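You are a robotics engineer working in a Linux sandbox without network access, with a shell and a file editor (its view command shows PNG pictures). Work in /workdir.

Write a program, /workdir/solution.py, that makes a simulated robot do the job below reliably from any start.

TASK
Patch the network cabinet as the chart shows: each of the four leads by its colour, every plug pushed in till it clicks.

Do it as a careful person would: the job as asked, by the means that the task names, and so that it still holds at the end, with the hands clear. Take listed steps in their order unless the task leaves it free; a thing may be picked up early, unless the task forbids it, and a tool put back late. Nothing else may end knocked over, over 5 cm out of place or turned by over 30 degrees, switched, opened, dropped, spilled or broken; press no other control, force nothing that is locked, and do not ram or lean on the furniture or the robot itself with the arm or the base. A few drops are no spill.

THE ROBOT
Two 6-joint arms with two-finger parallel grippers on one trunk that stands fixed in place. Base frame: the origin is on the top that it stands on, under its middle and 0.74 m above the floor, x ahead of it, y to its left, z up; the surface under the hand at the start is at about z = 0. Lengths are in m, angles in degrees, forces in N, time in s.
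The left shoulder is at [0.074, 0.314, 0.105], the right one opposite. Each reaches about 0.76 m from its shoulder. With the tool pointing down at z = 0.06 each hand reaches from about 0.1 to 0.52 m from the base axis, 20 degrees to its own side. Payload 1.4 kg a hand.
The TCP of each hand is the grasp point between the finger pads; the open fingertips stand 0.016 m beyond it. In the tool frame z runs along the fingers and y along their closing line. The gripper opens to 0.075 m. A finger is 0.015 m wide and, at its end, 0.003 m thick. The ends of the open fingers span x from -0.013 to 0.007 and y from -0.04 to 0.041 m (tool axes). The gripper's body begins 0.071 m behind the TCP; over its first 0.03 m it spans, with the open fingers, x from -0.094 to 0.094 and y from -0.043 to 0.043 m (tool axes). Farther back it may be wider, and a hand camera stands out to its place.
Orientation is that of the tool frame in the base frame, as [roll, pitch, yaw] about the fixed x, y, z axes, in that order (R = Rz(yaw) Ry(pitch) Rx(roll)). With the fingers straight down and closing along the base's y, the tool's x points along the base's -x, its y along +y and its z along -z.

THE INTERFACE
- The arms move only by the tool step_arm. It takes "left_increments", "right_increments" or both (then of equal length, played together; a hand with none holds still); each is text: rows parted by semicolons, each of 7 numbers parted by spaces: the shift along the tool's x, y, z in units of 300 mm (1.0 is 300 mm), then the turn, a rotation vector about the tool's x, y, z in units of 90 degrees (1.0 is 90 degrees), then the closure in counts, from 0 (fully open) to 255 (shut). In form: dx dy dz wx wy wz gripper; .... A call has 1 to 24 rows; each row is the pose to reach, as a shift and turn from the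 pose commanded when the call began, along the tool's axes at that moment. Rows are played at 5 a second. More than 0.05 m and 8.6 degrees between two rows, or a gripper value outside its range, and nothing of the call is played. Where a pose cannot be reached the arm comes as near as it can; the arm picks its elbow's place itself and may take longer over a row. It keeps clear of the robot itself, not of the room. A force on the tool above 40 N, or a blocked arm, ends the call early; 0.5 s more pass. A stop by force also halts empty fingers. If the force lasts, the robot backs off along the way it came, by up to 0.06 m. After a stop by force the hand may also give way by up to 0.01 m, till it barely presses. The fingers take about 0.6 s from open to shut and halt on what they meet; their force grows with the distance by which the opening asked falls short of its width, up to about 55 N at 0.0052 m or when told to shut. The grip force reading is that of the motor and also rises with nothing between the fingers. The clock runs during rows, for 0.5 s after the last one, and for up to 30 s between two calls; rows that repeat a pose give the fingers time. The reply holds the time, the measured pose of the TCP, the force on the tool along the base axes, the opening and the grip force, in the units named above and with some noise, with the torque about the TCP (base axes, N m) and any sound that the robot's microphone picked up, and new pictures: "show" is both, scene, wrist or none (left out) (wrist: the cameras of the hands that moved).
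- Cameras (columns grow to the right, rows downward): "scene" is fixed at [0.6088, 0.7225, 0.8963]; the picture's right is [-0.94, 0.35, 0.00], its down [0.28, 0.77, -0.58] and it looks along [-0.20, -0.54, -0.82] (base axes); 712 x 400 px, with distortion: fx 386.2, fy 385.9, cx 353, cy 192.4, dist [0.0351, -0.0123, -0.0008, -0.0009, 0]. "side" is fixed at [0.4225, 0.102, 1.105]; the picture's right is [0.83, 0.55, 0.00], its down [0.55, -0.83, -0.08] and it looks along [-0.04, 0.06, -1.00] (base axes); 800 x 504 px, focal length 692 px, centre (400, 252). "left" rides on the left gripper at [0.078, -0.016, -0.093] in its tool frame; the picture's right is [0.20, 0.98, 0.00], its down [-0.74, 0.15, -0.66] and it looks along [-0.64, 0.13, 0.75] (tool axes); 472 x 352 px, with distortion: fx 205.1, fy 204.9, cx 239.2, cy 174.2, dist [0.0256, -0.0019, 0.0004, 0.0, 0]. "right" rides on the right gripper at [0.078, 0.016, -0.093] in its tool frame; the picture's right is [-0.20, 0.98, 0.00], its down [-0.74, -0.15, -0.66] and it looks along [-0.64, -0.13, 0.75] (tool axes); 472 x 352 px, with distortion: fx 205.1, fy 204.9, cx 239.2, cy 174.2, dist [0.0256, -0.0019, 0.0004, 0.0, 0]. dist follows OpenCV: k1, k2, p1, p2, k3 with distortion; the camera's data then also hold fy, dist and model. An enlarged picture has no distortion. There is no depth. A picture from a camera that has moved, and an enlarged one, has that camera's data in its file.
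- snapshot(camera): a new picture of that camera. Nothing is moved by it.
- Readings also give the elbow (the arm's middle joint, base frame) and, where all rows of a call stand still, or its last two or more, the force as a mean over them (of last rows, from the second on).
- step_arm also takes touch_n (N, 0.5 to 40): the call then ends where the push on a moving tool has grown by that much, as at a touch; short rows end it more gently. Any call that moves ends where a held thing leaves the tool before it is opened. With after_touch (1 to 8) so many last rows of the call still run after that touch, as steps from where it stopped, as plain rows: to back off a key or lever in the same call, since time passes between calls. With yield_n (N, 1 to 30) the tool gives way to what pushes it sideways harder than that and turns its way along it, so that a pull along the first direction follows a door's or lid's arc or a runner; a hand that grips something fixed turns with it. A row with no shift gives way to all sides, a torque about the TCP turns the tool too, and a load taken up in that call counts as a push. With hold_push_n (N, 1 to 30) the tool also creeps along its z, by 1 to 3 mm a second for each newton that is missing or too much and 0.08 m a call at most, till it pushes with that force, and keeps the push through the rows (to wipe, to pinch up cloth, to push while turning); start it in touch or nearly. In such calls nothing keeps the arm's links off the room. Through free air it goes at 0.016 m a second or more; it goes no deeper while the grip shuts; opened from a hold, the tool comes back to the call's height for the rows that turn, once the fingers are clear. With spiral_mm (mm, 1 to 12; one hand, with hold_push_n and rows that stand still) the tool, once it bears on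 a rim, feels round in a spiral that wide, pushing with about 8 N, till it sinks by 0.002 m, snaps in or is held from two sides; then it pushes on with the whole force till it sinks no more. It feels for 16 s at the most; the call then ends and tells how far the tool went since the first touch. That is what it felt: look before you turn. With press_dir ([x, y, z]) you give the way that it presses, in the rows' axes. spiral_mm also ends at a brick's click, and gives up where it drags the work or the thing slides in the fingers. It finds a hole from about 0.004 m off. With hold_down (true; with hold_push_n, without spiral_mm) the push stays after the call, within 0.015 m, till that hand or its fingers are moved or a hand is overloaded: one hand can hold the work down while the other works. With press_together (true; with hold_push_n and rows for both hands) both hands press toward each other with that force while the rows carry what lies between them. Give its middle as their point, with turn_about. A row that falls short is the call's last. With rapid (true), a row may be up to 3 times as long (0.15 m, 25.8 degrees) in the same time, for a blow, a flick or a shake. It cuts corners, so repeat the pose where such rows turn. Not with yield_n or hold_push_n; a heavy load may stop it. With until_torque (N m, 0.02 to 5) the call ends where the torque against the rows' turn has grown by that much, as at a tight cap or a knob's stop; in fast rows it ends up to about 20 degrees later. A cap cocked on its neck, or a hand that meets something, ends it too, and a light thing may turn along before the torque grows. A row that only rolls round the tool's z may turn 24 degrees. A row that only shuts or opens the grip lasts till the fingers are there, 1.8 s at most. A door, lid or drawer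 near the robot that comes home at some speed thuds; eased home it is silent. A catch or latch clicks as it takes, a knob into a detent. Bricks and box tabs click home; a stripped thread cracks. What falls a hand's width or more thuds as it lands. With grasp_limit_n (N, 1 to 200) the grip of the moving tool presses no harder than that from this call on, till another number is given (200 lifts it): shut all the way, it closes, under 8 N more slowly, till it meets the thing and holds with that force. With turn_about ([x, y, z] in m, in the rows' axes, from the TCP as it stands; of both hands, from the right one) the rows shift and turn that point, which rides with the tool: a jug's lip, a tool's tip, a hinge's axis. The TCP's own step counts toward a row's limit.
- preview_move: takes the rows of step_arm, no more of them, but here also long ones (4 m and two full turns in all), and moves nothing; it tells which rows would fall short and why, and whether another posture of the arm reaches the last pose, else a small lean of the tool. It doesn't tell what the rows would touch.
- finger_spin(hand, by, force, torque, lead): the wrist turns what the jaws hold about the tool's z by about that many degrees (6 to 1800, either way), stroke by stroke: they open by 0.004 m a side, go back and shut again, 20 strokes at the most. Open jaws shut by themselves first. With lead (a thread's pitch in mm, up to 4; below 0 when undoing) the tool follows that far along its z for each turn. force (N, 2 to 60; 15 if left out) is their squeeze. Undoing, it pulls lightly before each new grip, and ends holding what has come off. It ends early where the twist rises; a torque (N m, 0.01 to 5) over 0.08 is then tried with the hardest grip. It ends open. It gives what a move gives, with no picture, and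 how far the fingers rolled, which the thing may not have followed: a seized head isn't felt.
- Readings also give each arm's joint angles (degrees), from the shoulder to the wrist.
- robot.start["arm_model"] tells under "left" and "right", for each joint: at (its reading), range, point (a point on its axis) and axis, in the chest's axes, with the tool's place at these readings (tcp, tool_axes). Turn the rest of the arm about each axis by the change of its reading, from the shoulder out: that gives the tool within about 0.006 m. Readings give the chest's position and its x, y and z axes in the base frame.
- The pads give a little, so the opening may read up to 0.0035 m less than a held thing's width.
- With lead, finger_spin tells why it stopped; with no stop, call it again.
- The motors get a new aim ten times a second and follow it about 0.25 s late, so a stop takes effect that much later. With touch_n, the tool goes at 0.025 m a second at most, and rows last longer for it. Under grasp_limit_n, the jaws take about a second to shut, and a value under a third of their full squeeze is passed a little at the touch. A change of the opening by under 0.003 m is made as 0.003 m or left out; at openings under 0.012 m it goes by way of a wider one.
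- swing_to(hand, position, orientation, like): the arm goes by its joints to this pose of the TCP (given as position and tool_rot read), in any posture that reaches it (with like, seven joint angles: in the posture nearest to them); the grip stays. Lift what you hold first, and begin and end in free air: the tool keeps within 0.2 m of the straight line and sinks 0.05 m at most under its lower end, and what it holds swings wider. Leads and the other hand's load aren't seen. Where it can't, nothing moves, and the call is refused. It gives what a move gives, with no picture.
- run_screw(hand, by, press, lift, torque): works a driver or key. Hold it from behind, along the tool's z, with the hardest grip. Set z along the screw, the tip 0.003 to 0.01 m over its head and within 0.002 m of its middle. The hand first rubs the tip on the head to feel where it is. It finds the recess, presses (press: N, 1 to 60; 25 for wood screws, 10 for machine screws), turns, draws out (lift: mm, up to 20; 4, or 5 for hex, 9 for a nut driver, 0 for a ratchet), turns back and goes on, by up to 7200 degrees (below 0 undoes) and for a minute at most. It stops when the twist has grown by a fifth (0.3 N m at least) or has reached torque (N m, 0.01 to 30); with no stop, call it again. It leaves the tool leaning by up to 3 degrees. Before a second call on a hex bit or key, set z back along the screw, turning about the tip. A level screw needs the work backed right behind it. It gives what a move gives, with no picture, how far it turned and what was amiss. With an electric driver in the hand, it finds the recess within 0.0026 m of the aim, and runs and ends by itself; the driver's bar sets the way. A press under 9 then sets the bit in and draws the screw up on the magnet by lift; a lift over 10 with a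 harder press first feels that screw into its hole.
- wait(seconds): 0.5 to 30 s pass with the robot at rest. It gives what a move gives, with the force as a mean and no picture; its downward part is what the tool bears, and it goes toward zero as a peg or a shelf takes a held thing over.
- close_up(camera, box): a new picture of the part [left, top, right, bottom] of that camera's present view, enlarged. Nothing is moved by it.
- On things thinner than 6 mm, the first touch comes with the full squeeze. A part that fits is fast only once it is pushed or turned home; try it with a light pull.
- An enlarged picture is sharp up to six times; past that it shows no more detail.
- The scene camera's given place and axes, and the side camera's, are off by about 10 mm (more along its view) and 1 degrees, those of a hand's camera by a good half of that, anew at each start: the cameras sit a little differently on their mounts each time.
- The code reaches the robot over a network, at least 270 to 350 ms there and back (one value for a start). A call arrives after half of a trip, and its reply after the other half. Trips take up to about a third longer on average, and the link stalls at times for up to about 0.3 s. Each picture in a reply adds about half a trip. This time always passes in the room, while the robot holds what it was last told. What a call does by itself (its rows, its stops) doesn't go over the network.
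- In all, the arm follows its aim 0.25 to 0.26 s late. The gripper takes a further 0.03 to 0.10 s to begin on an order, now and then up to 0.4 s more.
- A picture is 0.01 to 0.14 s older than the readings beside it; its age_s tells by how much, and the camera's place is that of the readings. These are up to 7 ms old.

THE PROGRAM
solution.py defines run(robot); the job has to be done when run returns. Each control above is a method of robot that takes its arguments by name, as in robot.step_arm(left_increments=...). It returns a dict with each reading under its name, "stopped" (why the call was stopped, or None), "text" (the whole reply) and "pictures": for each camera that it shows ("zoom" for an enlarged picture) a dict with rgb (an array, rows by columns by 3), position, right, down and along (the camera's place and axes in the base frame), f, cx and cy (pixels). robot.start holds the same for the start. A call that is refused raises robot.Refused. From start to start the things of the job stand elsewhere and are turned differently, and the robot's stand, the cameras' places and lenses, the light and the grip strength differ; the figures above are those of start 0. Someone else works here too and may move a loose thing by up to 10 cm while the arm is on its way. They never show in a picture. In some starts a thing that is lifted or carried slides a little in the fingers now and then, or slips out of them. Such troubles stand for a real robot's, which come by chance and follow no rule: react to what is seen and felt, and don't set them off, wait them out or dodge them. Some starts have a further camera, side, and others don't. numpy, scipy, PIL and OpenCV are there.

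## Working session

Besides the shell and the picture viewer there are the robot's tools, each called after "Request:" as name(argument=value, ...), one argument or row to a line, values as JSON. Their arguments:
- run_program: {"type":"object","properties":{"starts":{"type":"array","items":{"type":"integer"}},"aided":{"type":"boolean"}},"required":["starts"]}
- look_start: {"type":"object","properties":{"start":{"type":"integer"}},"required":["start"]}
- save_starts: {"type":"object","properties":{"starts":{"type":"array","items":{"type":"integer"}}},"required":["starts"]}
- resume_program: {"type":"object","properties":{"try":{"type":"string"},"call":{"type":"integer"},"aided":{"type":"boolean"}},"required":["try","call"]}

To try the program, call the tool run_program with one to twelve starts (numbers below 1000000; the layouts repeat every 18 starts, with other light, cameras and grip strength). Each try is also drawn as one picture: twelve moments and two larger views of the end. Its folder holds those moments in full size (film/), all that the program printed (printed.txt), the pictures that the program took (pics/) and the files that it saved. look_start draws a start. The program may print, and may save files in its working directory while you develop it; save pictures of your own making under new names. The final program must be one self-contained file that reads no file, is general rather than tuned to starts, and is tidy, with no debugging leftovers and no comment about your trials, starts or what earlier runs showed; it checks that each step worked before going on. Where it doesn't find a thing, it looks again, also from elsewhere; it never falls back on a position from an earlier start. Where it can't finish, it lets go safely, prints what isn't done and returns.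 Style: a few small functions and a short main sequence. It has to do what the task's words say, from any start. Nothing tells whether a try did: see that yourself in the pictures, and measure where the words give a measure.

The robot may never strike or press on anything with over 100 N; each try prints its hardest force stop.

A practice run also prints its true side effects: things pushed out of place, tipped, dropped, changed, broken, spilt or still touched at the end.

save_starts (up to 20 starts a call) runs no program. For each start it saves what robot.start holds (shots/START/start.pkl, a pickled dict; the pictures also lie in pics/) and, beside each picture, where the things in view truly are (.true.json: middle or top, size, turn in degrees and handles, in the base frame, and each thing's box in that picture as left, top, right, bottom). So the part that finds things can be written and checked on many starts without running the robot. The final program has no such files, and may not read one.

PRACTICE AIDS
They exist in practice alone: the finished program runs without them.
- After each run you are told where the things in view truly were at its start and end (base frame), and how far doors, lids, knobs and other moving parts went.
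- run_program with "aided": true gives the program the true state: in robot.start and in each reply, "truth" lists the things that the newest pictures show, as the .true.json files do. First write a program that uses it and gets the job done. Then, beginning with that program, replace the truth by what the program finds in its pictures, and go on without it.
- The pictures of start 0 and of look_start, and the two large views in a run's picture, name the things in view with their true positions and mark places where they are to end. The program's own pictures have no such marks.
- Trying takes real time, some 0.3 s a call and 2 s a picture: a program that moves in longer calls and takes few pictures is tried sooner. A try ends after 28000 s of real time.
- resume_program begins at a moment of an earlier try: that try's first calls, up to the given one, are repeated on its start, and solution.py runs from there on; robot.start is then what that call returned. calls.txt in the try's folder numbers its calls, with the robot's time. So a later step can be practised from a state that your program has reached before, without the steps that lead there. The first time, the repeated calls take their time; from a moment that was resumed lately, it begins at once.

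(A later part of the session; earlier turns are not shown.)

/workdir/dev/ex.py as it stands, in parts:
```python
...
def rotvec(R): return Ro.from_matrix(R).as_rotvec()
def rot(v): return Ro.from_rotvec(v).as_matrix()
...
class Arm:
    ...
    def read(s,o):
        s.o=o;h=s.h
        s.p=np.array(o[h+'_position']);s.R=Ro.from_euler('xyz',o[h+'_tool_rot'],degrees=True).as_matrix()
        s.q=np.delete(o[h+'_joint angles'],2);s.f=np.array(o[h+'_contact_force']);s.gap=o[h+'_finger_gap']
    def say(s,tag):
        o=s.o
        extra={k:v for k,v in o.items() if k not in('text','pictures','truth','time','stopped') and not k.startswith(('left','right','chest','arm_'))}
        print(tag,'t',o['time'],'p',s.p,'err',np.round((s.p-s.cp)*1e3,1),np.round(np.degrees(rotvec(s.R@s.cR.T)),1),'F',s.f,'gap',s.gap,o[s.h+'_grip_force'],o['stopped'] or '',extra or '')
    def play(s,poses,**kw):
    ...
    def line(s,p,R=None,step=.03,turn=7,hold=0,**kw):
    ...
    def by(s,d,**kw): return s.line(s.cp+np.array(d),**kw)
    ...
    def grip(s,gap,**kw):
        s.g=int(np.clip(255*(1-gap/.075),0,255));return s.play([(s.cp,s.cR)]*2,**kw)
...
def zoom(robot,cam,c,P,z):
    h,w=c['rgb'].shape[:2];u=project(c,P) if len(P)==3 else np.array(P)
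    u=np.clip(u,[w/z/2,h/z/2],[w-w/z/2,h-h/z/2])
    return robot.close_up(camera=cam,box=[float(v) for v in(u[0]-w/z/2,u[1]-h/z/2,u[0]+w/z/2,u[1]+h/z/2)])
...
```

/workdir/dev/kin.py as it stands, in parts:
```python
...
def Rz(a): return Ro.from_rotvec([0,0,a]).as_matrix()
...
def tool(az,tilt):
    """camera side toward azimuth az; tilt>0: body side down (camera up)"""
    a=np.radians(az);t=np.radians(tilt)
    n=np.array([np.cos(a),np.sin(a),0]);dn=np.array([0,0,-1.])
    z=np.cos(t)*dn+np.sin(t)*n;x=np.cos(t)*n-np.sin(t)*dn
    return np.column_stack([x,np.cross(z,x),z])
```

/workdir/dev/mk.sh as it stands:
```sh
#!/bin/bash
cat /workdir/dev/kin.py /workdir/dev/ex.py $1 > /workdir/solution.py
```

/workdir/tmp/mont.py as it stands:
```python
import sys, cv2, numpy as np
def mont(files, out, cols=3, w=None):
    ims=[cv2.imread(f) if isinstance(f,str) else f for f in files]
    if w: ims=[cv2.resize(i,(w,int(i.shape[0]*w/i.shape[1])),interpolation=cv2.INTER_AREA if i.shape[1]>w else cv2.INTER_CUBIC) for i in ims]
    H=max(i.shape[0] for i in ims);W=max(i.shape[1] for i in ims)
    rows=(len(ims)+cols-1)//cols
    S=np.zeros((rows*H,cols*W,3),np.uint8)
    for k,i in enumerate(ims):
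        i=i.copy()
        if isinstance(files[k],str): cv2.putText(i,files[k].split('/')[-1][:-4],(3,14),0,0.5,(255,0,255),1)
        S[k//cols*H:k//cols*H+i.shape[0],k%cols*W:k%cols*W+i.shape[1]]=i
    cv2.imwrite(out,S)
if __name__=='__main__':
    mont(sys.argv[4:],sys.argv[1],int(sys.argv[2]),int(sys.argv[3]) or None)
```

View /workdir/tmp/m.png

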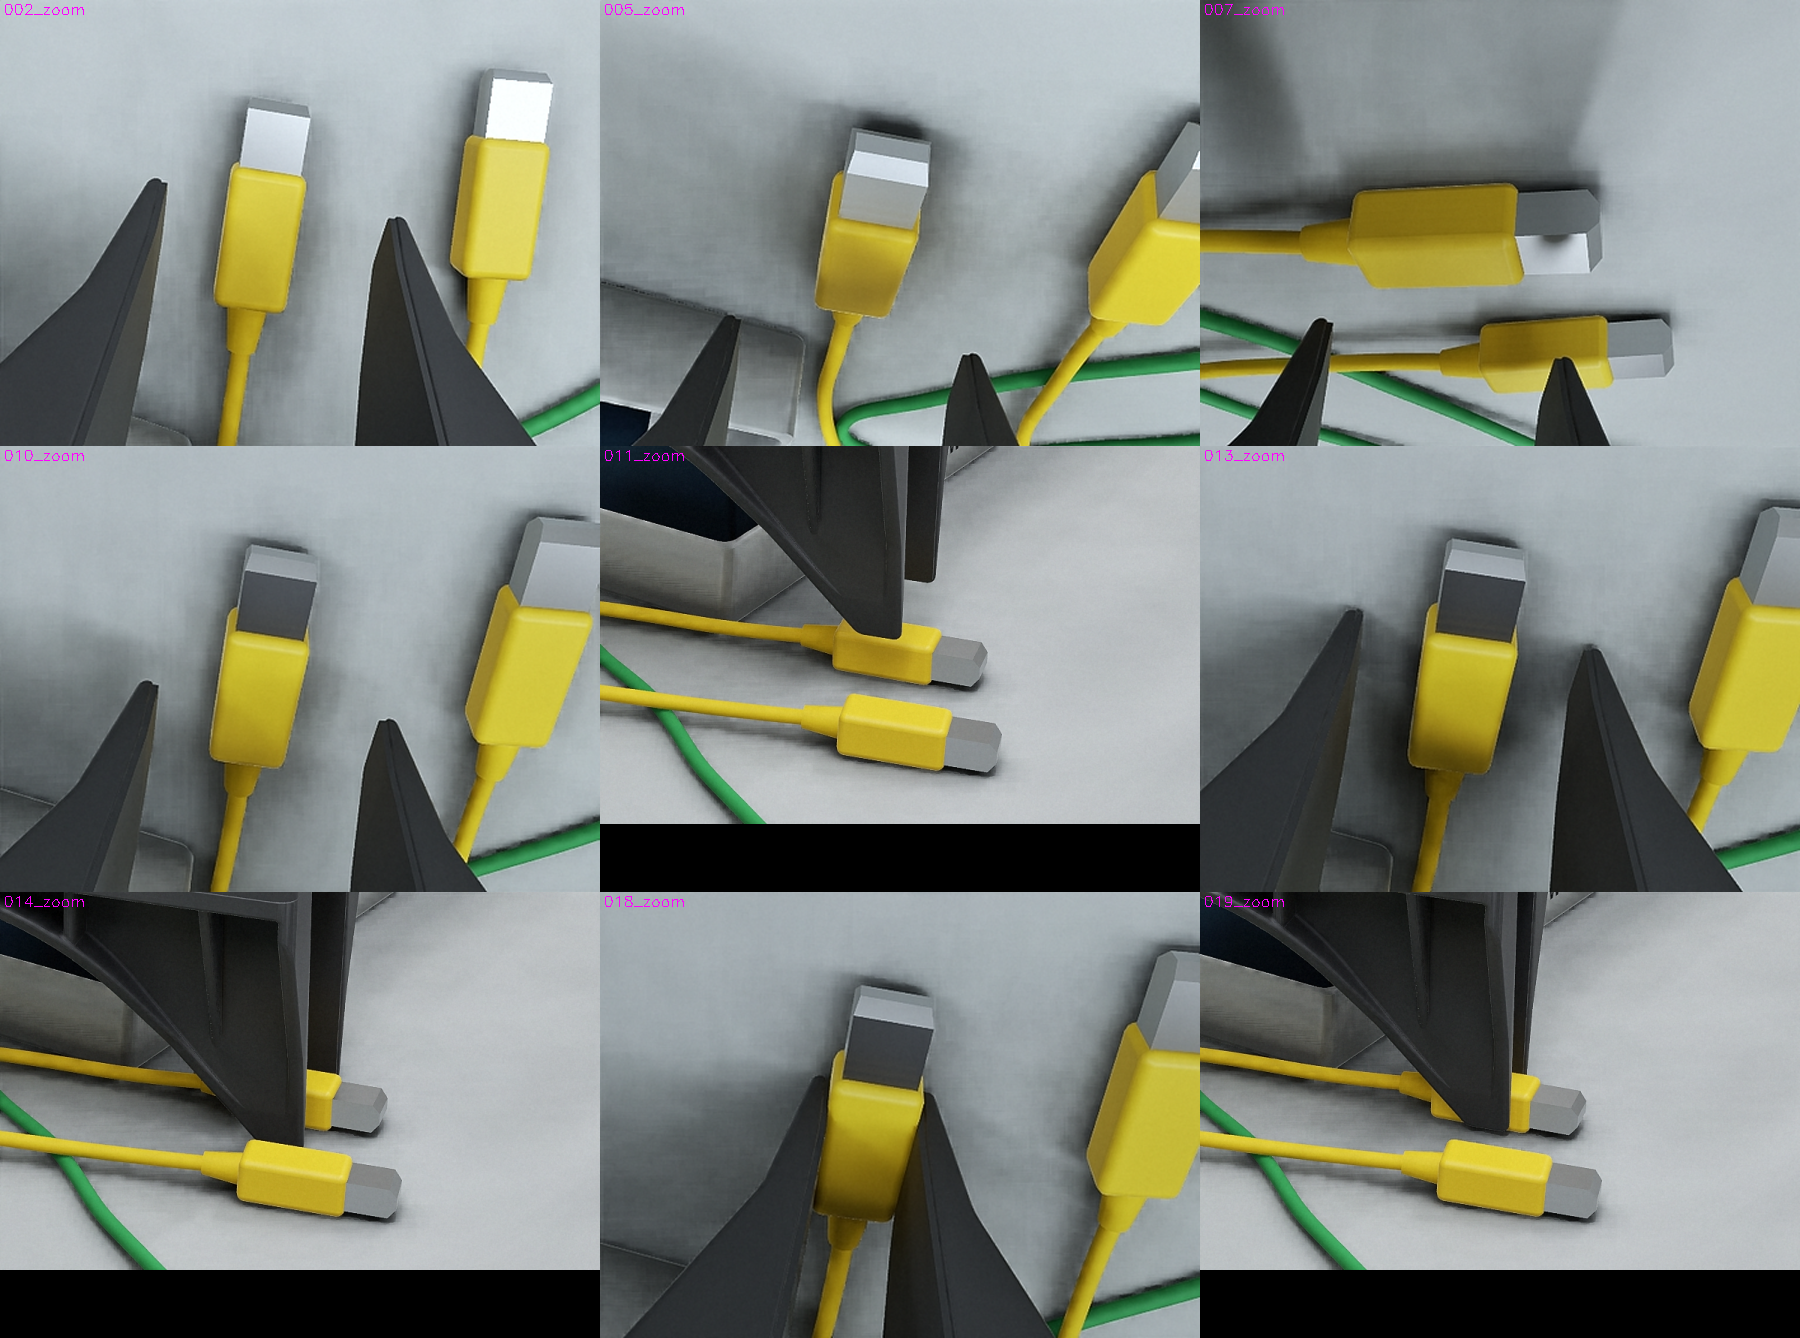

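View /workdir/tmp/m2.png

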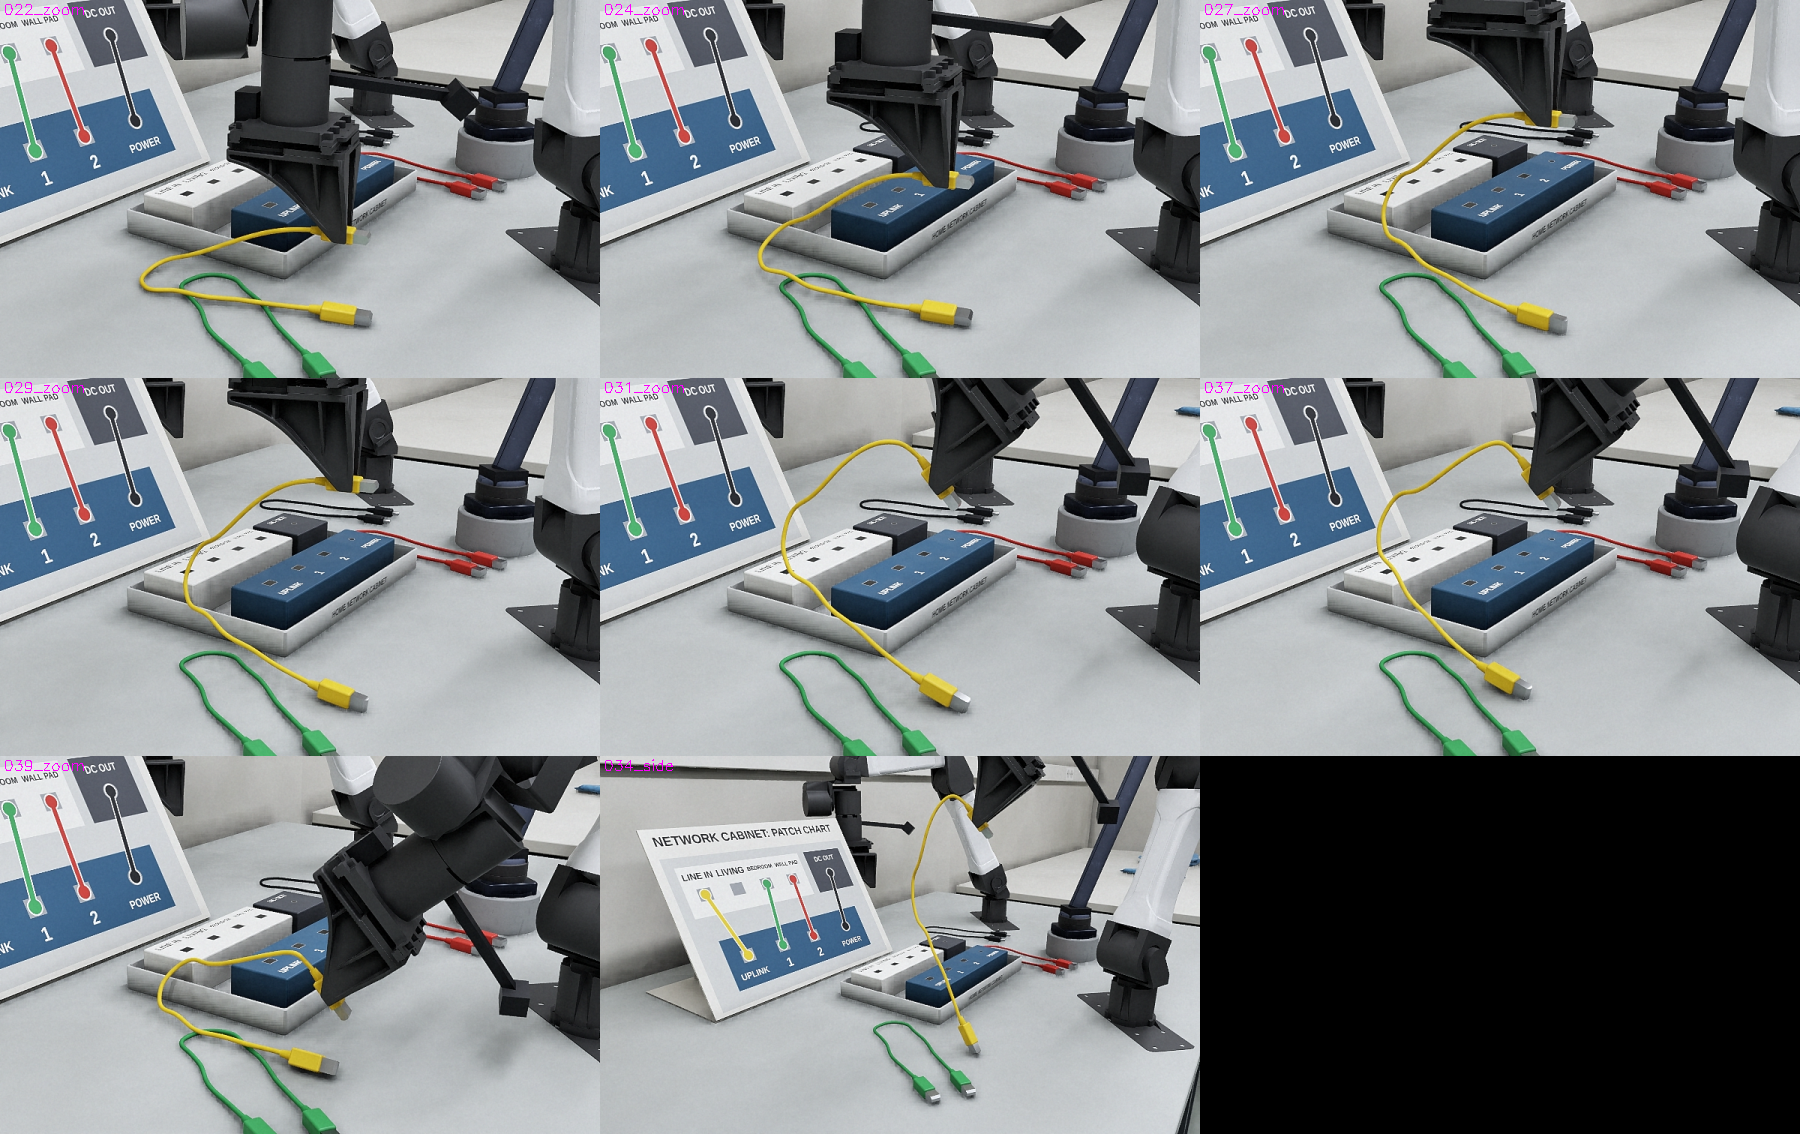

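```bash
cd /workdir; cat > dev/e3.py <<'E'
def held(o,p,name='yellow plug'):
    t=min([t for t in o['truth'] if t['name']==name],key=lambda t:np.linalg.norm(np.array(t['centre'])-p))
    return np.array(t['centre']),t['yaw'],t['tilt']
def run(robot):
    side=robot.start['pictures']['side']
    A=Arm(robot,'left')
    P=np.array([.307,.312,.006]);az=-121-90
    C=Rz(np.radians(-135));O=np.array([.308,.108,0])
    cab=lambda u,v,z:O+C@np.array([u,v,z])*1e-3
    def look(tag,z=5):
        o=zoom(robot,'side',side,A.p+[0,0,-.01],z)
        c,y,t=held(o,A.p)
        print('   ',tag,'plug in cab',np.round(C.T@(c-O)*1e3,1),y,t,'in tool',np.round(A.R.T@(c-A.p)*1e3,1))
        return c,t
    A.g=130
    A.line(P+[0,0,.03],tool(az,0))
    A.line(P+[0,0,-.01],touch_n=5)
    A.by([0,0,.001])
    A.grip(0,grasp_limit_n=8)
    A.by([0,0,.07])
    R=tool(-225,-35);G=np.array([-.003,0,.0105])
    def at(th,dv=0):
        a=np.radians(th);return cab(-100,-14+dv+26*np.cos(a)+4*np.sin(a),35+26*np.sin(a))-R@G
    A.line(at(35,5)+[0,0,.03],R)
    A.line(at(35,5),step=.01)
    c,t=look('before')
    e=c-(A.cp+R@[-.001,0,.0105]);print(e)
    for th in (45,60,75,90):
        A.line(at(th)-e,step=.003);look(th)
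    o=A.by([0,0,.02],show='wrist');c,t=look('up')
    zoom(robot,'left',o['pictures']['left'],A.p+[0,0,-.02],3)
    R=tool(-225,-35-t)
    A.line(A.cp+cab(-111,45.5,42+25.5+12)-c,R)
    for k in range(2):
        c,t=look('hover');o=A.by(cab(-111,45.5,42+25.5+6)-c,show='wrist')
    look('hover')
    zoom(robot,'left',o['pictures']['left'],A.p+[0,0,-.02],3)
    A.grip(0,grasp_limit_n=40)
    A.by([0,0,-.025],touch_n=6,step=.002);look('touch')
    o=A.play([(A.cp,A.cR)]*10,hold_push_n=20,spiral_mm=4,press_dir=[float(v) for v in A.cR.T@[0,0,-1]],show='wrist');look('push')
    zoom(robot,'left',o['pictures']['left'],A.p+[0,0,-.02],3)
E
dev/mk.sh dev/e3.py; cat > dev/last.sh <<'E'
#!/bin/bash
# montage of the zooms of the last run
cd /workdir; R=$(ls -d runs/* | tail -1); Z=($(ls $R/pics/*zoom.png)); python3 tmp/mont.py tmp/m.png ${1:-4} ${2:-450} ${Z[@]:${3:-0}:${4:-16}}; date
E
chmod +x dev/last.sh
```

```text
(no output)
```

Request:
run_program(
  starts=[13],
  aided=true,
)

```text
start 13: the program ran to its end; ended at 40 s after 32 calls; force stops 4, the hardest at 125 N; side effects: net cabinet is still touched; net yellow lead b is still touched; picture: runs/005_start13/film.png
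truly, at the start (base frame, m): yellow lead middle [0.411, 0.289, 0.005]; yellow plug middle [0.32, 0.359, 0.006], turned -116.0 degrees; yellow plug middle [0.307, 0.312, 0.006], turned -121.0 degrees; green lead middle [0.404, 0.336, 0.003]; green plug middle [0.403, 0.444, 0.006], turned -164.0 degrees; green plug middle [0.36, 0.438, 0.006], turned -170.0 degrees; red lead middle [0.123, -0.012, 0.003]; red plug middle [0.085, 0.091, 0.006], turned -148.0 degrees; red plug middle [0.048, 0.068, 0.006], turned -148.0 degrees; black lead middle [0.194, -0.198, 0.003]; black plug middle [0.122, -0.117, 0.006], turned -127.0 degrees; black plug middle [0.096, -0.152, 0.006], turned -127.0 degrees; network cabinet middle [0.308, 0.108, 0.021], turned -135.0 degrees; patch chart middle [0.577, 0.011, 0.133], turned -136.0 degrees
truly, at the end (base frame, m): yellow lead middle [0.468, 0.2, 0.049]; yellow plug middle [0.376, 0.301, 0.01], turned -164.0 degrees; yellow plug middle [0.411, 0.169, 0.067], turned -134.0 degrees; green lead middle [0.404, 0.336, 0.003]; green plug middle [0.403, 0.444, 0.006], turned -164.0 degrees; green plug middle [0.36, 0.438, 0.006], turned -170.0 degrees; red lead middle [0.123, -0.012, 0.003]; red plug middle [0.085, 0.091, 0.006], turned -148.0 degrees; red plug middle [0.048, 0.068, 0.006], turned -148.0 degrees; black lead middle [0.194, -0.198, 0.003]; black plug middle [0.122, -0.117, 0.006], turned -127.0 degrees; black plug middle [0.096, -0.152, 0.006], turned -127.0 degrees; network cabinet middle [0.308, 0.108, 0.021], turned -135.0 degrees; patch chart middle [0.577, 0.011, 0.133], turned -136.0 degrees
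. ] -134.0 16 in tool [ 2.3  2.4 11.2]
play t 28.9 p [0.4049 0.1698 0.0874] err [-4.9 10.1  8.6] [0.1 1.  1. ] F [-1.8  2.6  2.6] gap 0.0143 6.4 stopped in row 1 (left hand): the force on the tool passed its limit at 52 N (the readings are from after the stop); the commanded pose is now the measured one {'stops so far': '2, the hardest at 125 N', 'stopped in row 1 (left hand)': 'the force on the tool passed its limit at 52 N (the readings are from after the stop); the commanded pose is now the measured one'}
    hover plug in cab [-115.3   34.6   82. ] -133.0 16 in tool [ 2.3  2.9 11. ]
play t 30.9 p [0.4066 0.1711 0.0865] err [-3.  12.   7.6] [0.3 0.3 0.9] F [-0.4  2.   4.9] gap 0.0143 6.0 stopped in row 1 (left hand): the force on the tool passed its limit at 54 N (the readings are from after the stop); the commanded pose is now the measured one {'stops so far': '3, the hardest at 125 N', 'stopped in row 1 (left hand)': 'the force on the tool passed its limit at 54 N (the readings are from after the stop); the commanded pose is now the measured one'}
    hover plug in cab [-117.4   35.4   81. ] -132.0 17 in tool [ 2.1  2.7 11.5]
play t 33.5 p [0.4066 0.1712 0.0864] err [ 0.   0.1 -0.1] [ 0.  -0.  -0.1] F [-4.9  2.3  6.6] gap 0.0137 29.8  {'stops so far': '3, the hardest at 125 N'}
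play t 34.9 p [0.4067 0.1715 0.087 ] err [ 0.1  0.4 25.5] [-0.2  0.  -0.1] F [-0.9  0.9  1.2] gap 0.0137 28.9 stopped in row 3 (left hand): the force on the tool changed by as much as was asked; the commanded pose now lies on the row's line, as far along as the tool got {'stops so far': '3, the hardest at 125 N', 'stopped in row 3 (left hand)': "the force on the tool changed by as much as was asked; the commanded pose now lies on the row's line, as far along as the tool got"}
    touch plug in cab [-117.4   35.4   81. ] -132.0 17 in tool [ 2.6  2.4 11.9]
play t 38.9 p [0.4018 0.1746 0.0716] err [ -4.9   3.1 -15.4] [-1.2 -1.2 -1.3] F [-9.5  4.7  3.9] gap 0.0137 29.2 stopped in row 10 (left hand): the force on the tool passed its limit at 45 N (the readings are from after the stop); the commanded pose is now the measured one {'the left tool went since the first touch': [-0.0043, 0.0032, -0.0151], 'stops so far': '4, the hardest at 125 N', 'stopped in row 10 (left hand)': 'the force on the tool passed its limit at 45 N (the readings are from after the stop); the commanded pose is now the measured one'}
    push plug in cab [-116.    29.7   67. ] -134.0 15 in tool [ 1.6  2.5 11.3]
```

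```bash
cd /workdir; dev/last.sh; cut -c1-220 runs/005*/printed.txt | head -24
```

```text
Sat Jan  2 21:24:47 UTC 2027
play t 1.7 p [0.3075 0.3128 0.0352] err [ 0.5  0.8 -0.8] [-0.2  0.3  0.5] F [ 2.8 -0.4  0.2] gap 0.037 0.0  
play t 3.8 p [0.3057 0.3116 0.0154] err [-1.3 -0.4 19.4] [-0.1  0.2  0.3] F [1.7 0.8 3.4] gap 0.037 0.0 stopped in row 2 (left hand): the force on the tool changed by as much as was asked; the commanded pose now lies on 
play t 4.9 p [0.3064 0.3122 0.0158] err [ 0.7  0.6 -0.6] [-0.1 -0.1  0.1] F [ 1.  -0.2 -0.1] gap 0.037 0.0  
play t 7.8 p [0.3065 0.3119 0.0158] err [ 0.8  0.3 -0.6] [-0.1 -0.1 -0.1] F [0.4 0.4 0.8] gap 0.0143 6.8  
play t 9.4 p [0.3058 0.3118 0.0843] err [ 0.1  0.2 -2.1] [-0.  -0.  -0.2] F [-0.2  0.2 -0.7] gap 0.0143 6.3  
play t 11.5 p [0.3832 0.1737 0.0855] err [ 0.2 -0.7 -1.3] [ 0.7  0.1 -0.1] F [ 2.7 -0.1  0.5] gap 0.0143 6.5  
play t 13.2 p [0.3831 0.1752 0.0574] err [0.1 0.8 0.6] [ 0.3 -0.   0.1] F [-0.2 -0.3  0.7] gap 0.0143 6.3  
    before plug in cab [-101.1   10.6   48. ] -135.0 56 in tool [ 1.2  0.4 10.6]
[-0.00087051  0.00244915 -0.00076583]
play t 15.4 p [0.3806 0.1776 0.0621] err [1.9 0.4 1.1] [ 0.1 -0.5 -0. ] F [ 2.9 -3.4 -0.8] gap 0.0143 6.5  
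    45 plug in cab [-101.1    7.8   52. ] -135.0 55 in tool [ 1.2  0.5 11.5]
play t 17.5 p [0.3797 0.1784 0.0664] err [ 4.4 -2.1  1.2] [-0.4 -1.1 -0.3] F [ 2.7 -2.4 -0.3] gap 0.0143 5.8  
    60 plug in cab [-100.4    7.1   56. ] -135.0 53 in tool [ 1.2 -0.1 12. ]
play t 19.5 p [0.3744 0.1839 0.0694] err [ 3.2 -0.8  1.6] [-0.2 -0.7 -0.2] F [ 3.  -1.2  0.4] gap 0.0143 7.3  
    75 plug in cab [-100.4   -1.4   59. ] -135.0 54 in tool [ 1.7 -0.3 11.5]
play t 21.6 p [0.368  0.1883 0.0693] err [ 1.5 -1.   0.7] [ 0.  -0.3 -0.1] F [ 3.  -0.3  0.2] gap 0.0143 6.7  
    90 plug in cab [-99.7  -9.2  59. ] -135.0 54 in tool [ 1.7  0.5 11.4]
play t 23.3 p [0.3656 0.1893 0.0887] err [-0.9 -0.   0.1] [ 0.1 -0.1 -0.1] F [ 0.1 -1.  -4. ] gap 0.0143 6.8  
    up plug in cab [-98.3 -10.6  79. ] -135.0 54 in tool [ 0.5  0.1 11.5]
play t 27.1 p [0.4031 0.1694 0.0893] err [-12.1  10.8   0.2] [10.9 10.6  0.2] F [-1.   0.2 -1.9] gap 0.0143 6.7 stopped in row 8 (left hand): the force on the tool passed its limit at 125 N (the readings are from after t
    hover plug in cab [-113.1   33.9   84. ] -134.0 16 in tool [ 2.3  2.4 11.2]
play t 28.9 p [0.4049 0.1698 0.0874] err [-4.9 10.1  8.6] [0.1 1.  1. ] F [-1.8  2.6  2.6] gap 0.0143 6.4 stopped in row 1 (left hand): the force on the tool passed its limit at 52 N (the readings are from after the stop
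    hover plug in cab [-115.3   34.6   82. ] -133.0 16 in tool [ 2.3  2.9 11. ]
play t 30.9 p [0.4066 0.1711 0.0865] err [-3.  12.   7.6] [0.3 0.3 0.9] F [-0.4  2.   4.9] gap 0.0143 6.0 stopped in row 1 (left hand): the force on the tool passed its limit at 54 N (the readings are from after the stop
```

View /workdir/tmp/m.png

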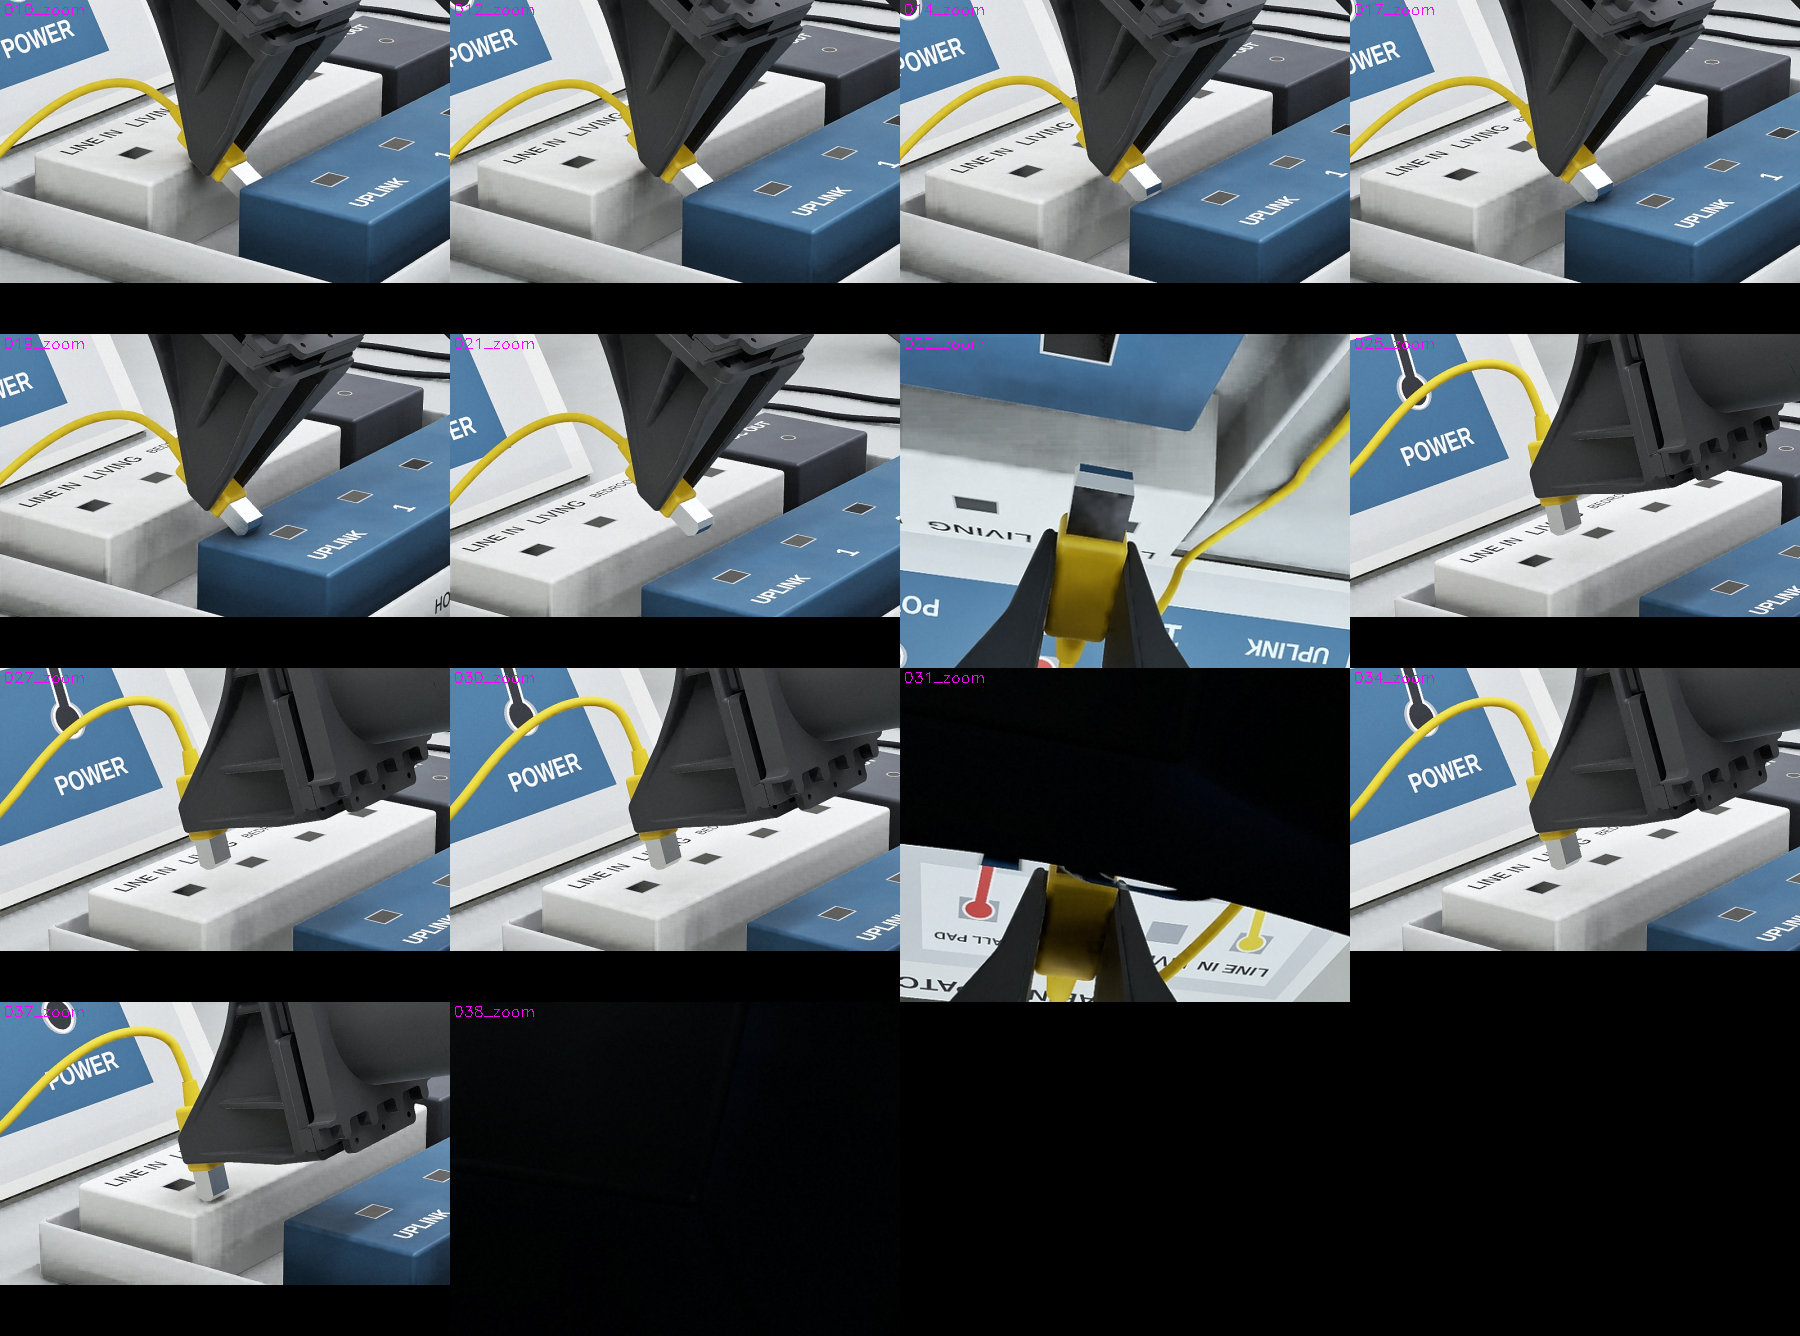

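```bash
cd /workdir; head -12 runs/005*/calls.txt; python3 - <<'E'
s=open('dev/ex.py').read()
s=s.replace("o['stopped'] or '',extra or '')","(o['stopped'] or '')[:75].replace('stopped in row','ST').replace('the force on the tool',''),{k:v for k,v in extra.items() if not k.startswith('stop')} or '')")
open('dev/ex.py','w').write(s)
E
cat > dev/e4.py <<'E'
def held(o,p,name='yellow plug'):
    t=min([t for t in o['truth'] if t['name']==name],key=lambda t:np.linalg.norm(np.array(t['centre'])-p))
    return np.array(t['centre']),t['yaw'],t['tilt']
def run(robot):
    side=robot.snapshot(camera='side')['pictures']['side']
    A=Arm(robot,'left');A.g=255
    C=Rz(np.radians(-135));O=np.array([.308,.108,0])
    cab=lambda u,v,z:O+C@np.array([u,v,z])*1e-3
    def look(tag,z=5):
        o=zoom(robot,'side',side,A.p+[0,0,-.01],z)
        c,y,t=held(o,A.p)
        print('   ',tag,'plug in cab',np.round(C.T@(c-O)*1e3,1),y,t,'in tool',np.round(A.R.T@(c-A.p)*1e3,1))
        return c,t
    R=tool(-225,-48);G=np.array([.001,0,.0105])
    A.line(cab(-100,9,80)-R@G,R)
    A.line(cab(-100,9,51)-R@G,R,step=.01)
    A.grip(0,grasp_limit_n=2)
    look('before')
    for v in (3,-3,-9,-15):
        A.line(cab(-100,v,52)-R@G,step=.002);c,t=look(v)
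        if t<8: break
    A.by(C@[0,.006,0]);look('back')
E
dev/mk.sh dev/e4.py
```

```text
1 1.7 s step_arm
2 3.8 s step_arm
3 4.9 s step_arm
4 7.8 s step_arm
5 9.4 s step_arm
6 11.5 s step_arm
7 13.2 s step_arm
8 13.7 s close_up
9 15.4 s step_arm
10 15.8 s close_up
11 17.5 s step_arm
12 17.8 s close_up
```

Request:
resume_program(
  try="runs/005_start13",
  call=6,
  aided=true,
)

```text
start 13: the program ran to its end; ended at 28 s after 15 calls; force stops 0; side effects: net yellow lead b is still touched; picture: runs/006_start13/film.png
truly, at the start (base frame, m): yellow lead middle [0.411, 0.289, 0.005]; yellow plug middle [0.32, 0.359, 0.006], turned -116.0 degrees; yellow plug middle [0.307, 0.312, 0.006], turned -121.0 degrees; green lead middle [0.404, 0.336, 0.003]; green plug middle [0.403, 0.444, 0.006], turned -164.0 degrees; green plug middle [0.36, 0.438, 0.006], turned -170.0 degrees; red lead middle [0.123, -0.012, 0.003]; red plug middle [0.085, 0.091, 0.006], turned -148.0 degrees; red plug middle [0.048, 0.068, 0.006], turned -148.0 degrees; black lead middle [0.194, -0.198, 0.003]; black plug middle [0.122, -0.117, 0.006], turned -127.0 degrees; black plug middle [0.096, -0.152, 0.006], turned -127.0 degrees; network cabinet middle [0.308, 0.108, 0.021], turned -135.0 degrees; patch chart middle [0.577, 0.011, 0.133], turned -136.0 degrees
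truly, at the end (base frame, m): yellow lead middle [0.451, 0.195, 0.042]; yellow plug middle [0.372, 0.3, 0.009], turned -136.0 degrees; yellow plug middle [0.38, 0.182, 0.056], turned -135.0 degrees; green lead middle [0.404, 0.336, 0.003]; green plug middle [0.403, 0.444, 0.006], turned -164.0 degrees; green plug middle [0.36, 0.438, 0.006], turned -170.0 degrees; red lead middle [0.123, -0.012, 0.003]; red plug middle [0.085, 0.091, 0.006], turned -148.0 degrees; red plug middle [0.048, 0.068, 0.006], turned -148.0 degrees; black lead middle [0.194, -0.198, 0.003]; black plug middle [0.122, -0.117, 0.006], turned -127.0 degrees; black plug middle [0.096, -0.152, 0.006], turned -127.0 degrees; network cabinet middle [0.308, 0.108, 0.021], turned -135.0 degrees; patch chart middle [0.577, 0.011, 0.133], turned -136.0 degrees
play t 13.4 p [0.38   0.1776 0.088 ] err [-0.   0.2  0.2] [ 0.2  0.  -0.2] F [ 3.1 -0.3  1. ] gap 0.0143 6.8  
play t 14.9 p [0.3795 0.179  0.0608] err [-0.5  1.6  2. ] [-0.1 -0.1  0.1] F [ 0.9 -0.4  1. ] gap 0.0143 6.9  
play t 16.7 p [0.3786 0.1786 0.0598] err [-1.4  1.2  1. ] [-0.4  0.1 -0.1] F [-0.4 -0.8  0.6] gap 0.0143 5.7  
    before plug in cab [-100.4    7.1   51. ] -135.0 42 in tool [ 1.8  0.6 11.1]
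play t 19.0 p [0.3775 0.1824 0.061 ] err [1.7 0.8 1.2] [-0.6 -0.2  0.1] F [ 3.7 -1.8  0.3] gap 0.0143 5.3  
    3 plug in cab [-101.8    4.2   52. ] -135.0 42 in tool [ 1.7  0.1 11.7]
play t 21.6 p [0.3758 0.1835 0.0645] err [ 4.3 -2.4  4.7] [-1.2 -1.1 -0.2] F [ 1.1 -2.6 -2.4] gap 0.0143 4.7  
    -3 plug in cab [-101.8    2.8   55. ] -135.0 37 in tool [ 1.9  0.5 12.5]
play t 23.6 p [0.3733 0.1861 0.0664] err [ 6.  -4.   6.6] [-1.6 -1.6 -0.4] F [ 4.8 -3.   0.5] gap 0.0143 5.2  
    -9 plug in cab [-101.1    0.7   58. ] -135.0 30 in tool [ 0.2 -0.2 12.9]
play t 25.9 p [0.3705 0.1894 0.0678] err [ 7.4 -5.   8. ] [-2.  -1.9 -0.7] F [ 3.8 -2.8  0.7] gap 0.0144 5.2  
    -15 plug in cab [-101.1   -2.1   60. ] -136.0 21 in tool [-1.1 -0.5 13.6]
play t 27.6 p [0.3714 0.1881 0.0644] err [ 4.1 -2.   4.6] [-1.4 -1.3 -0.6] F [-1.9 -0.1 -0.6] gap 0.0143 4.4  
    back plug in cab [-103.2   -1.4   56. ] -135.0 22 in tool [-0.3  1.9 13.3]
```

```bash
cd /workdir; dev/last.sh 3 500
```

```text
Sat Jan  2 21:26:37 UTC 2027
```

View /workdir/tmp/m.png

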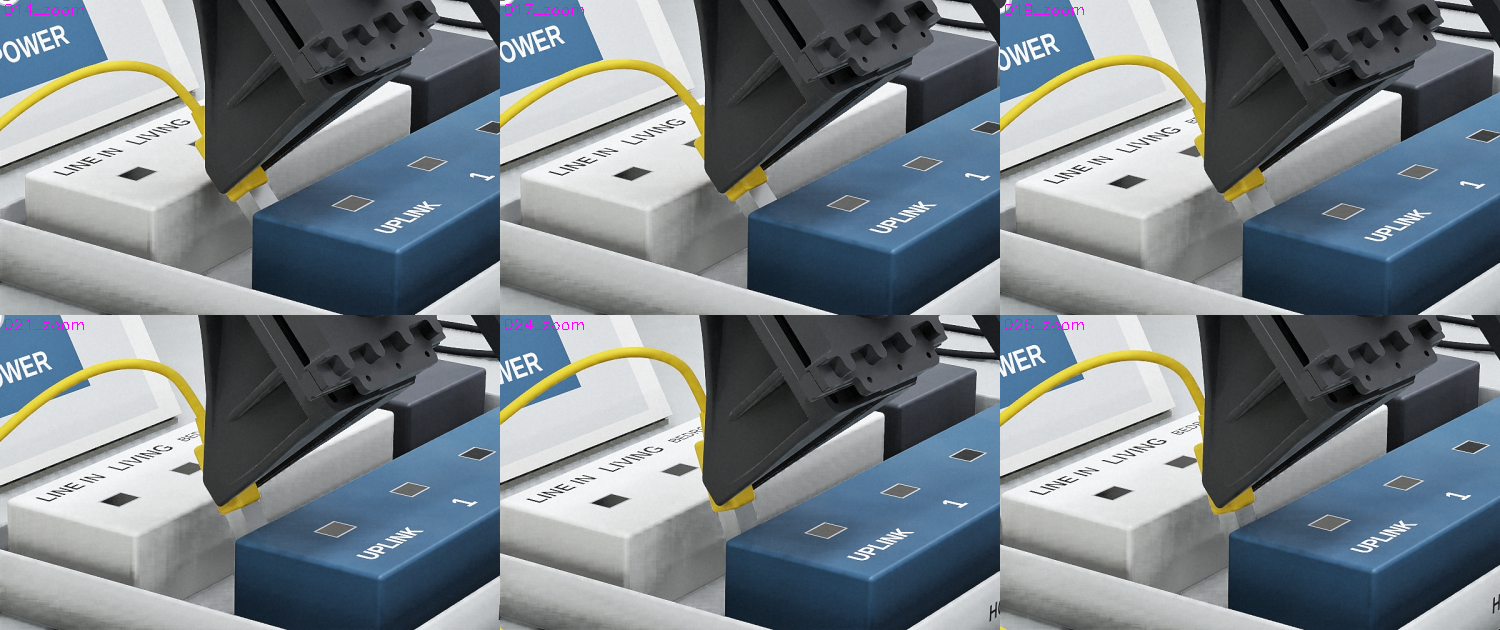

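```bash
cd /workdir; cat >> dev/ex.py <<'E'
def held(o,p,name='yellow plug'):
    t=min([t for t in o['truth'] if t['name']==name],key=lambda t:np.linalg.norm(np.array(t['centre'])-p))
    return np.array(t['centre']),t['yaw'],t['tilt']
def reach(A,p,R,n=2,gain=.9,**kw):
    for k in range(n):
        o=A.line(A.cp+gain*(p-A.p),rot(gain*rotvec(R@A.R.T))@A.cR,step=.003,**kw)
    return o
E
cat > dev/e5.py <<'E'
def run(robot):
    side=robot.start['pictures']['side']
    A=Arm(robot,'left')
    P=np.array([.307,.312,.006]);az=-121-90
    C=Rz(np.radians(-135));O=np.array([.308,.108,0])
    cab=lambda u,v,z:O+C@np.array([u,v,z])*1e-3
    def look(tag,z=5):
        o=zoom(robot,'side',side,A.p+[0,0,-.01],z)
        c,y,t=held(o,A.p)
        print('   ',tag,'plug in cab',np.round(C.T@(c-O)*1e3,1),y,t,'in tool',np.round(A.R.T@(c-A.p)*1e3,1))
        return c,t
    A.g=130
    A.line(P+[0,0,.03]-.002*tool(az,0)[:,0],tool(az,0))
    A.by([0,0,-.04],touch_n=5)
    A.by([0,0,.001])
    A.grip(0,grasp_limit_n=2)
    A.by([0,0,.07])
    R=tool(-225,-45);G=np.array([.003,0,.0105])
    A.line(cab(-100,10,80)-R@G,R)
    A.line(cab(-100,10,49)-R@G,R,step=.01)
    look('before')
    for v,z,b in ((2,51,42),(-4,53,35),(-9,54,28),(-12,55,20),(-14,55,15)):
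        R=tool(-225,-b)
        reach(A,cab(-100,v,z)-R@G,R);c,t=look(v)
E
dev/mk.sh dev/e5.py
```

```text
(no output)
```

Request:
run_program(
  starts=[13],
  aided=true,
)

```text
start 13: the program ran to its end; ended at 31 s after 23 calls; force stops 0; side effects: net yellow lead b is still touched; net yellow lead is still touched; picture: runs/007_start13/film.png
truly, at the start (base frame, m): yellow lead middle [0.411, 0.289, 0.005]; yellow plug middle [0.32, 0.359, 0.006], turned -116.0 degrees; yellow plug middle [0.307, 0.312, 0.006], turned -121.0 degrees; green lead middle [0.404, 0.336, 0.003]; green plug middle [0.403, 0.444, 0.006], turned -164.0 degrees; green plug middle [0.36, 0.438, 0.006], turned -170.0 degrees; red lead middle [0.123, -0.012, 0.003]; red plug middle [0.085, 0.091, 0.006], turned -148.0 degrees; red plug middle [0.048, 0.068, 0.006], turned -148.0 degrees; black lead middle [0.194, -0.198, 0.003]; black plug middle [0.122, -0.117, 0.006], turned -127.0 degrees; black plug middle [0.096, -0.152, 0.006], turned -127.0 degrees; network cabinet middle [0.308, 0.108, 0.021], turned -135.0 degrees; patch chart middle [0.577, 0.011, 0.133], turned -136.0 degrees
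truly, at the end (base frame, m): yellow lead middle [0.446, 0.193, 0.037]; yellow plug middle [0.37, 0.304, 0.009], turned -135.0 degrees; yellow plug middle [0.377, 0.182, 0.054], turned -135.0 degrees; green lead middle [0.404, 0.336, 0.003]; green plug middle [0.403, 0.444, 0.006], turned -164.0 degrees; green plug middle [0.36, 0.438, 0.006], turned -170.0 degrees; red lead middle [0.123, -0.012, 0.003]; red plug middle [0.085, 0.091, 0.006], turned -148.0 degrees; red plug middle [0.048, 0.068, 0.006], turned -148.0 degrees; black lead middle [0.194, -0.198, 0.003]; black plug middle [0.122, -0.117, 0.006], turned -127.0 degrees; black plug middle [0.096, -0.152, 0.006], turned -127.0 degrees; network cabinet middle [0.308, 0.108, 0.021], turned -135.0 degrees; patch chart middle [0.577, 0.011, 0.133], turned -136.0 degrees
play t 1.7 p [0.3085 0.3119 0.0352] err [-0.2  0.9 -0.8] [-0.2  0.3  0.5] F [ 2.6 -0.4  0.2] gap 0.037 0.0  
play t 3.8 p [0.3074 0.3106 0.0154] err [-1.3 -0.4 19.4] [-0.1  0.2  0.3] F [2.  0.7 3.5] gap 0.037 0.0 ST 2 (left hand):  changed by as much as w 
play t 5.0 p [0.308  0.311  0.0156] err [ 0.6  0.4 -0.8] [-0.  -0.   0.1] F [-0.4  0.  -0.1] gap 0.037 0.0  
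play t 8.4 p [0.308  0.311  0.0157] err [ 0.6  0.4 -0.7] [-0.  -0.  -0.2] F [-0.3  0.   0.8] gap 0.0143 5.5  
play t 9.9 p [0.3081 0.3107 0.0844] err [ 0.7  0.1 -2. ] [ 0.  -0.  -0.3] F [-0.9  1.2 -2.3] gap 0.0143 6.1  
play t 12.2 p [0.383  0.176  0.0883] err [ 1.   0.6 -1.2] [ 0.6  0.2 -0.2] F [2.8 0.1 1.3] gap 0.0143 5.6  
play t 13.8 p [0.3827 0.1761 0.059 ] err [0.7 0.7 0.5] [ 0.5  0.1 -0.1] F [0.8 0.4 1.1] gap 0.0143 6.2  
    before plug in cab [-101.8    9.9   48. ] -135.0 46 in tool [ 4.   0.8 11.5]
play t 15.9 p [0.3786 0.178  0.0612] err [ 1.9 -1.5  1. ] [-0.4 -0.5 -0.3] F [ 0.4 -1.5 -2.5] gap 0.0143 5.8  
play t 17.0 p [0.3792 0.1789 0.0631] err [ 4.2 -3.   3.3] [-0.7 -1.1 -0.4] F [-3.6 -0.4 -1.6] gap 0.0143 5.7  
    2 plug in cab [-100.4    5.7   53. ] -135.0 47 in tool [ 2.9 -0.1 11.1]
play t 19.8 p [0.3789 0.1799 0.0665] err [ 9.2 -6.7  6.5] [-2.3 -2.4 -0.5] F [ 0.9 -0.2  0.1] gap 0.0143 4.5  
play t 21.3 p [0.3786 0.18   0.066 ] err [ 13.9 -10.3   8.8] [-2.6 -3.7 -0.9] F [ 0.5 -0.7  0. ] gap 0.0143 4.8  
    -4 plug in cab [-101.1    4.9   55. ] -135.0 46 in tool [ 1.8  0.2 12.4]
play t 23.8 p [0.3711 0.1873 0.0616] err [13.4 -9.   5.6] [-2.4 -3.5 -0.7] F [ 1.5 -2.2  0.6] gap 0.0144 5.5  
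play t 24.9 p [0.3659 0.1903 0.0618] err [ 8.6 -5.5  3.1] [-1.4 -2.4 -0.4] F [-1.8 -0.4 -1.3] gap 0.0144 5.5  
    -9 plug in cab [-100.4   -5.7   51. ] -135.0 12 in tool [-5.6  1.2 14.8]
play t 26.8 p [0.3673 0.1888 0.0644] err [ 6.6 -4.7  2. ] [-1.2 -2.  -0.8] F [-1.8  1.8 -1.1] gap 0.0143 4.5  
play t 27.9 p [0.3676 0.1879 0.0648] err [ 4.7 -4.6  1. ] [-1.  -1.2 -1. ] F [-2.5  1.  -0.4] gap 0.0143 5.2  
    -12 plug in cab [-100.4   -4.2   52. ] -135.0 16 in tool [-5.3  1.9 15.4]
play t 29.7 p [0.369  0.1873 0.0655] err [ 4.9 -5.8  0.7] [-1.2 -1.4 -0.9] F [-2.   0.7 -1.3] gap 0.0143 4.8  
play t 30.8 p [0.3694 0.1881 0.0664] err [ 5.4 -6.   1.2] [-1.3 -1.7 -0.6] F [-1.4 -0.2 -1.6] gap 0.0143 4.7  
    -14 plug in cab [-101.1   -3.5   54. ] -135.0 19 in tool [-6.1  1.  14.5]
```

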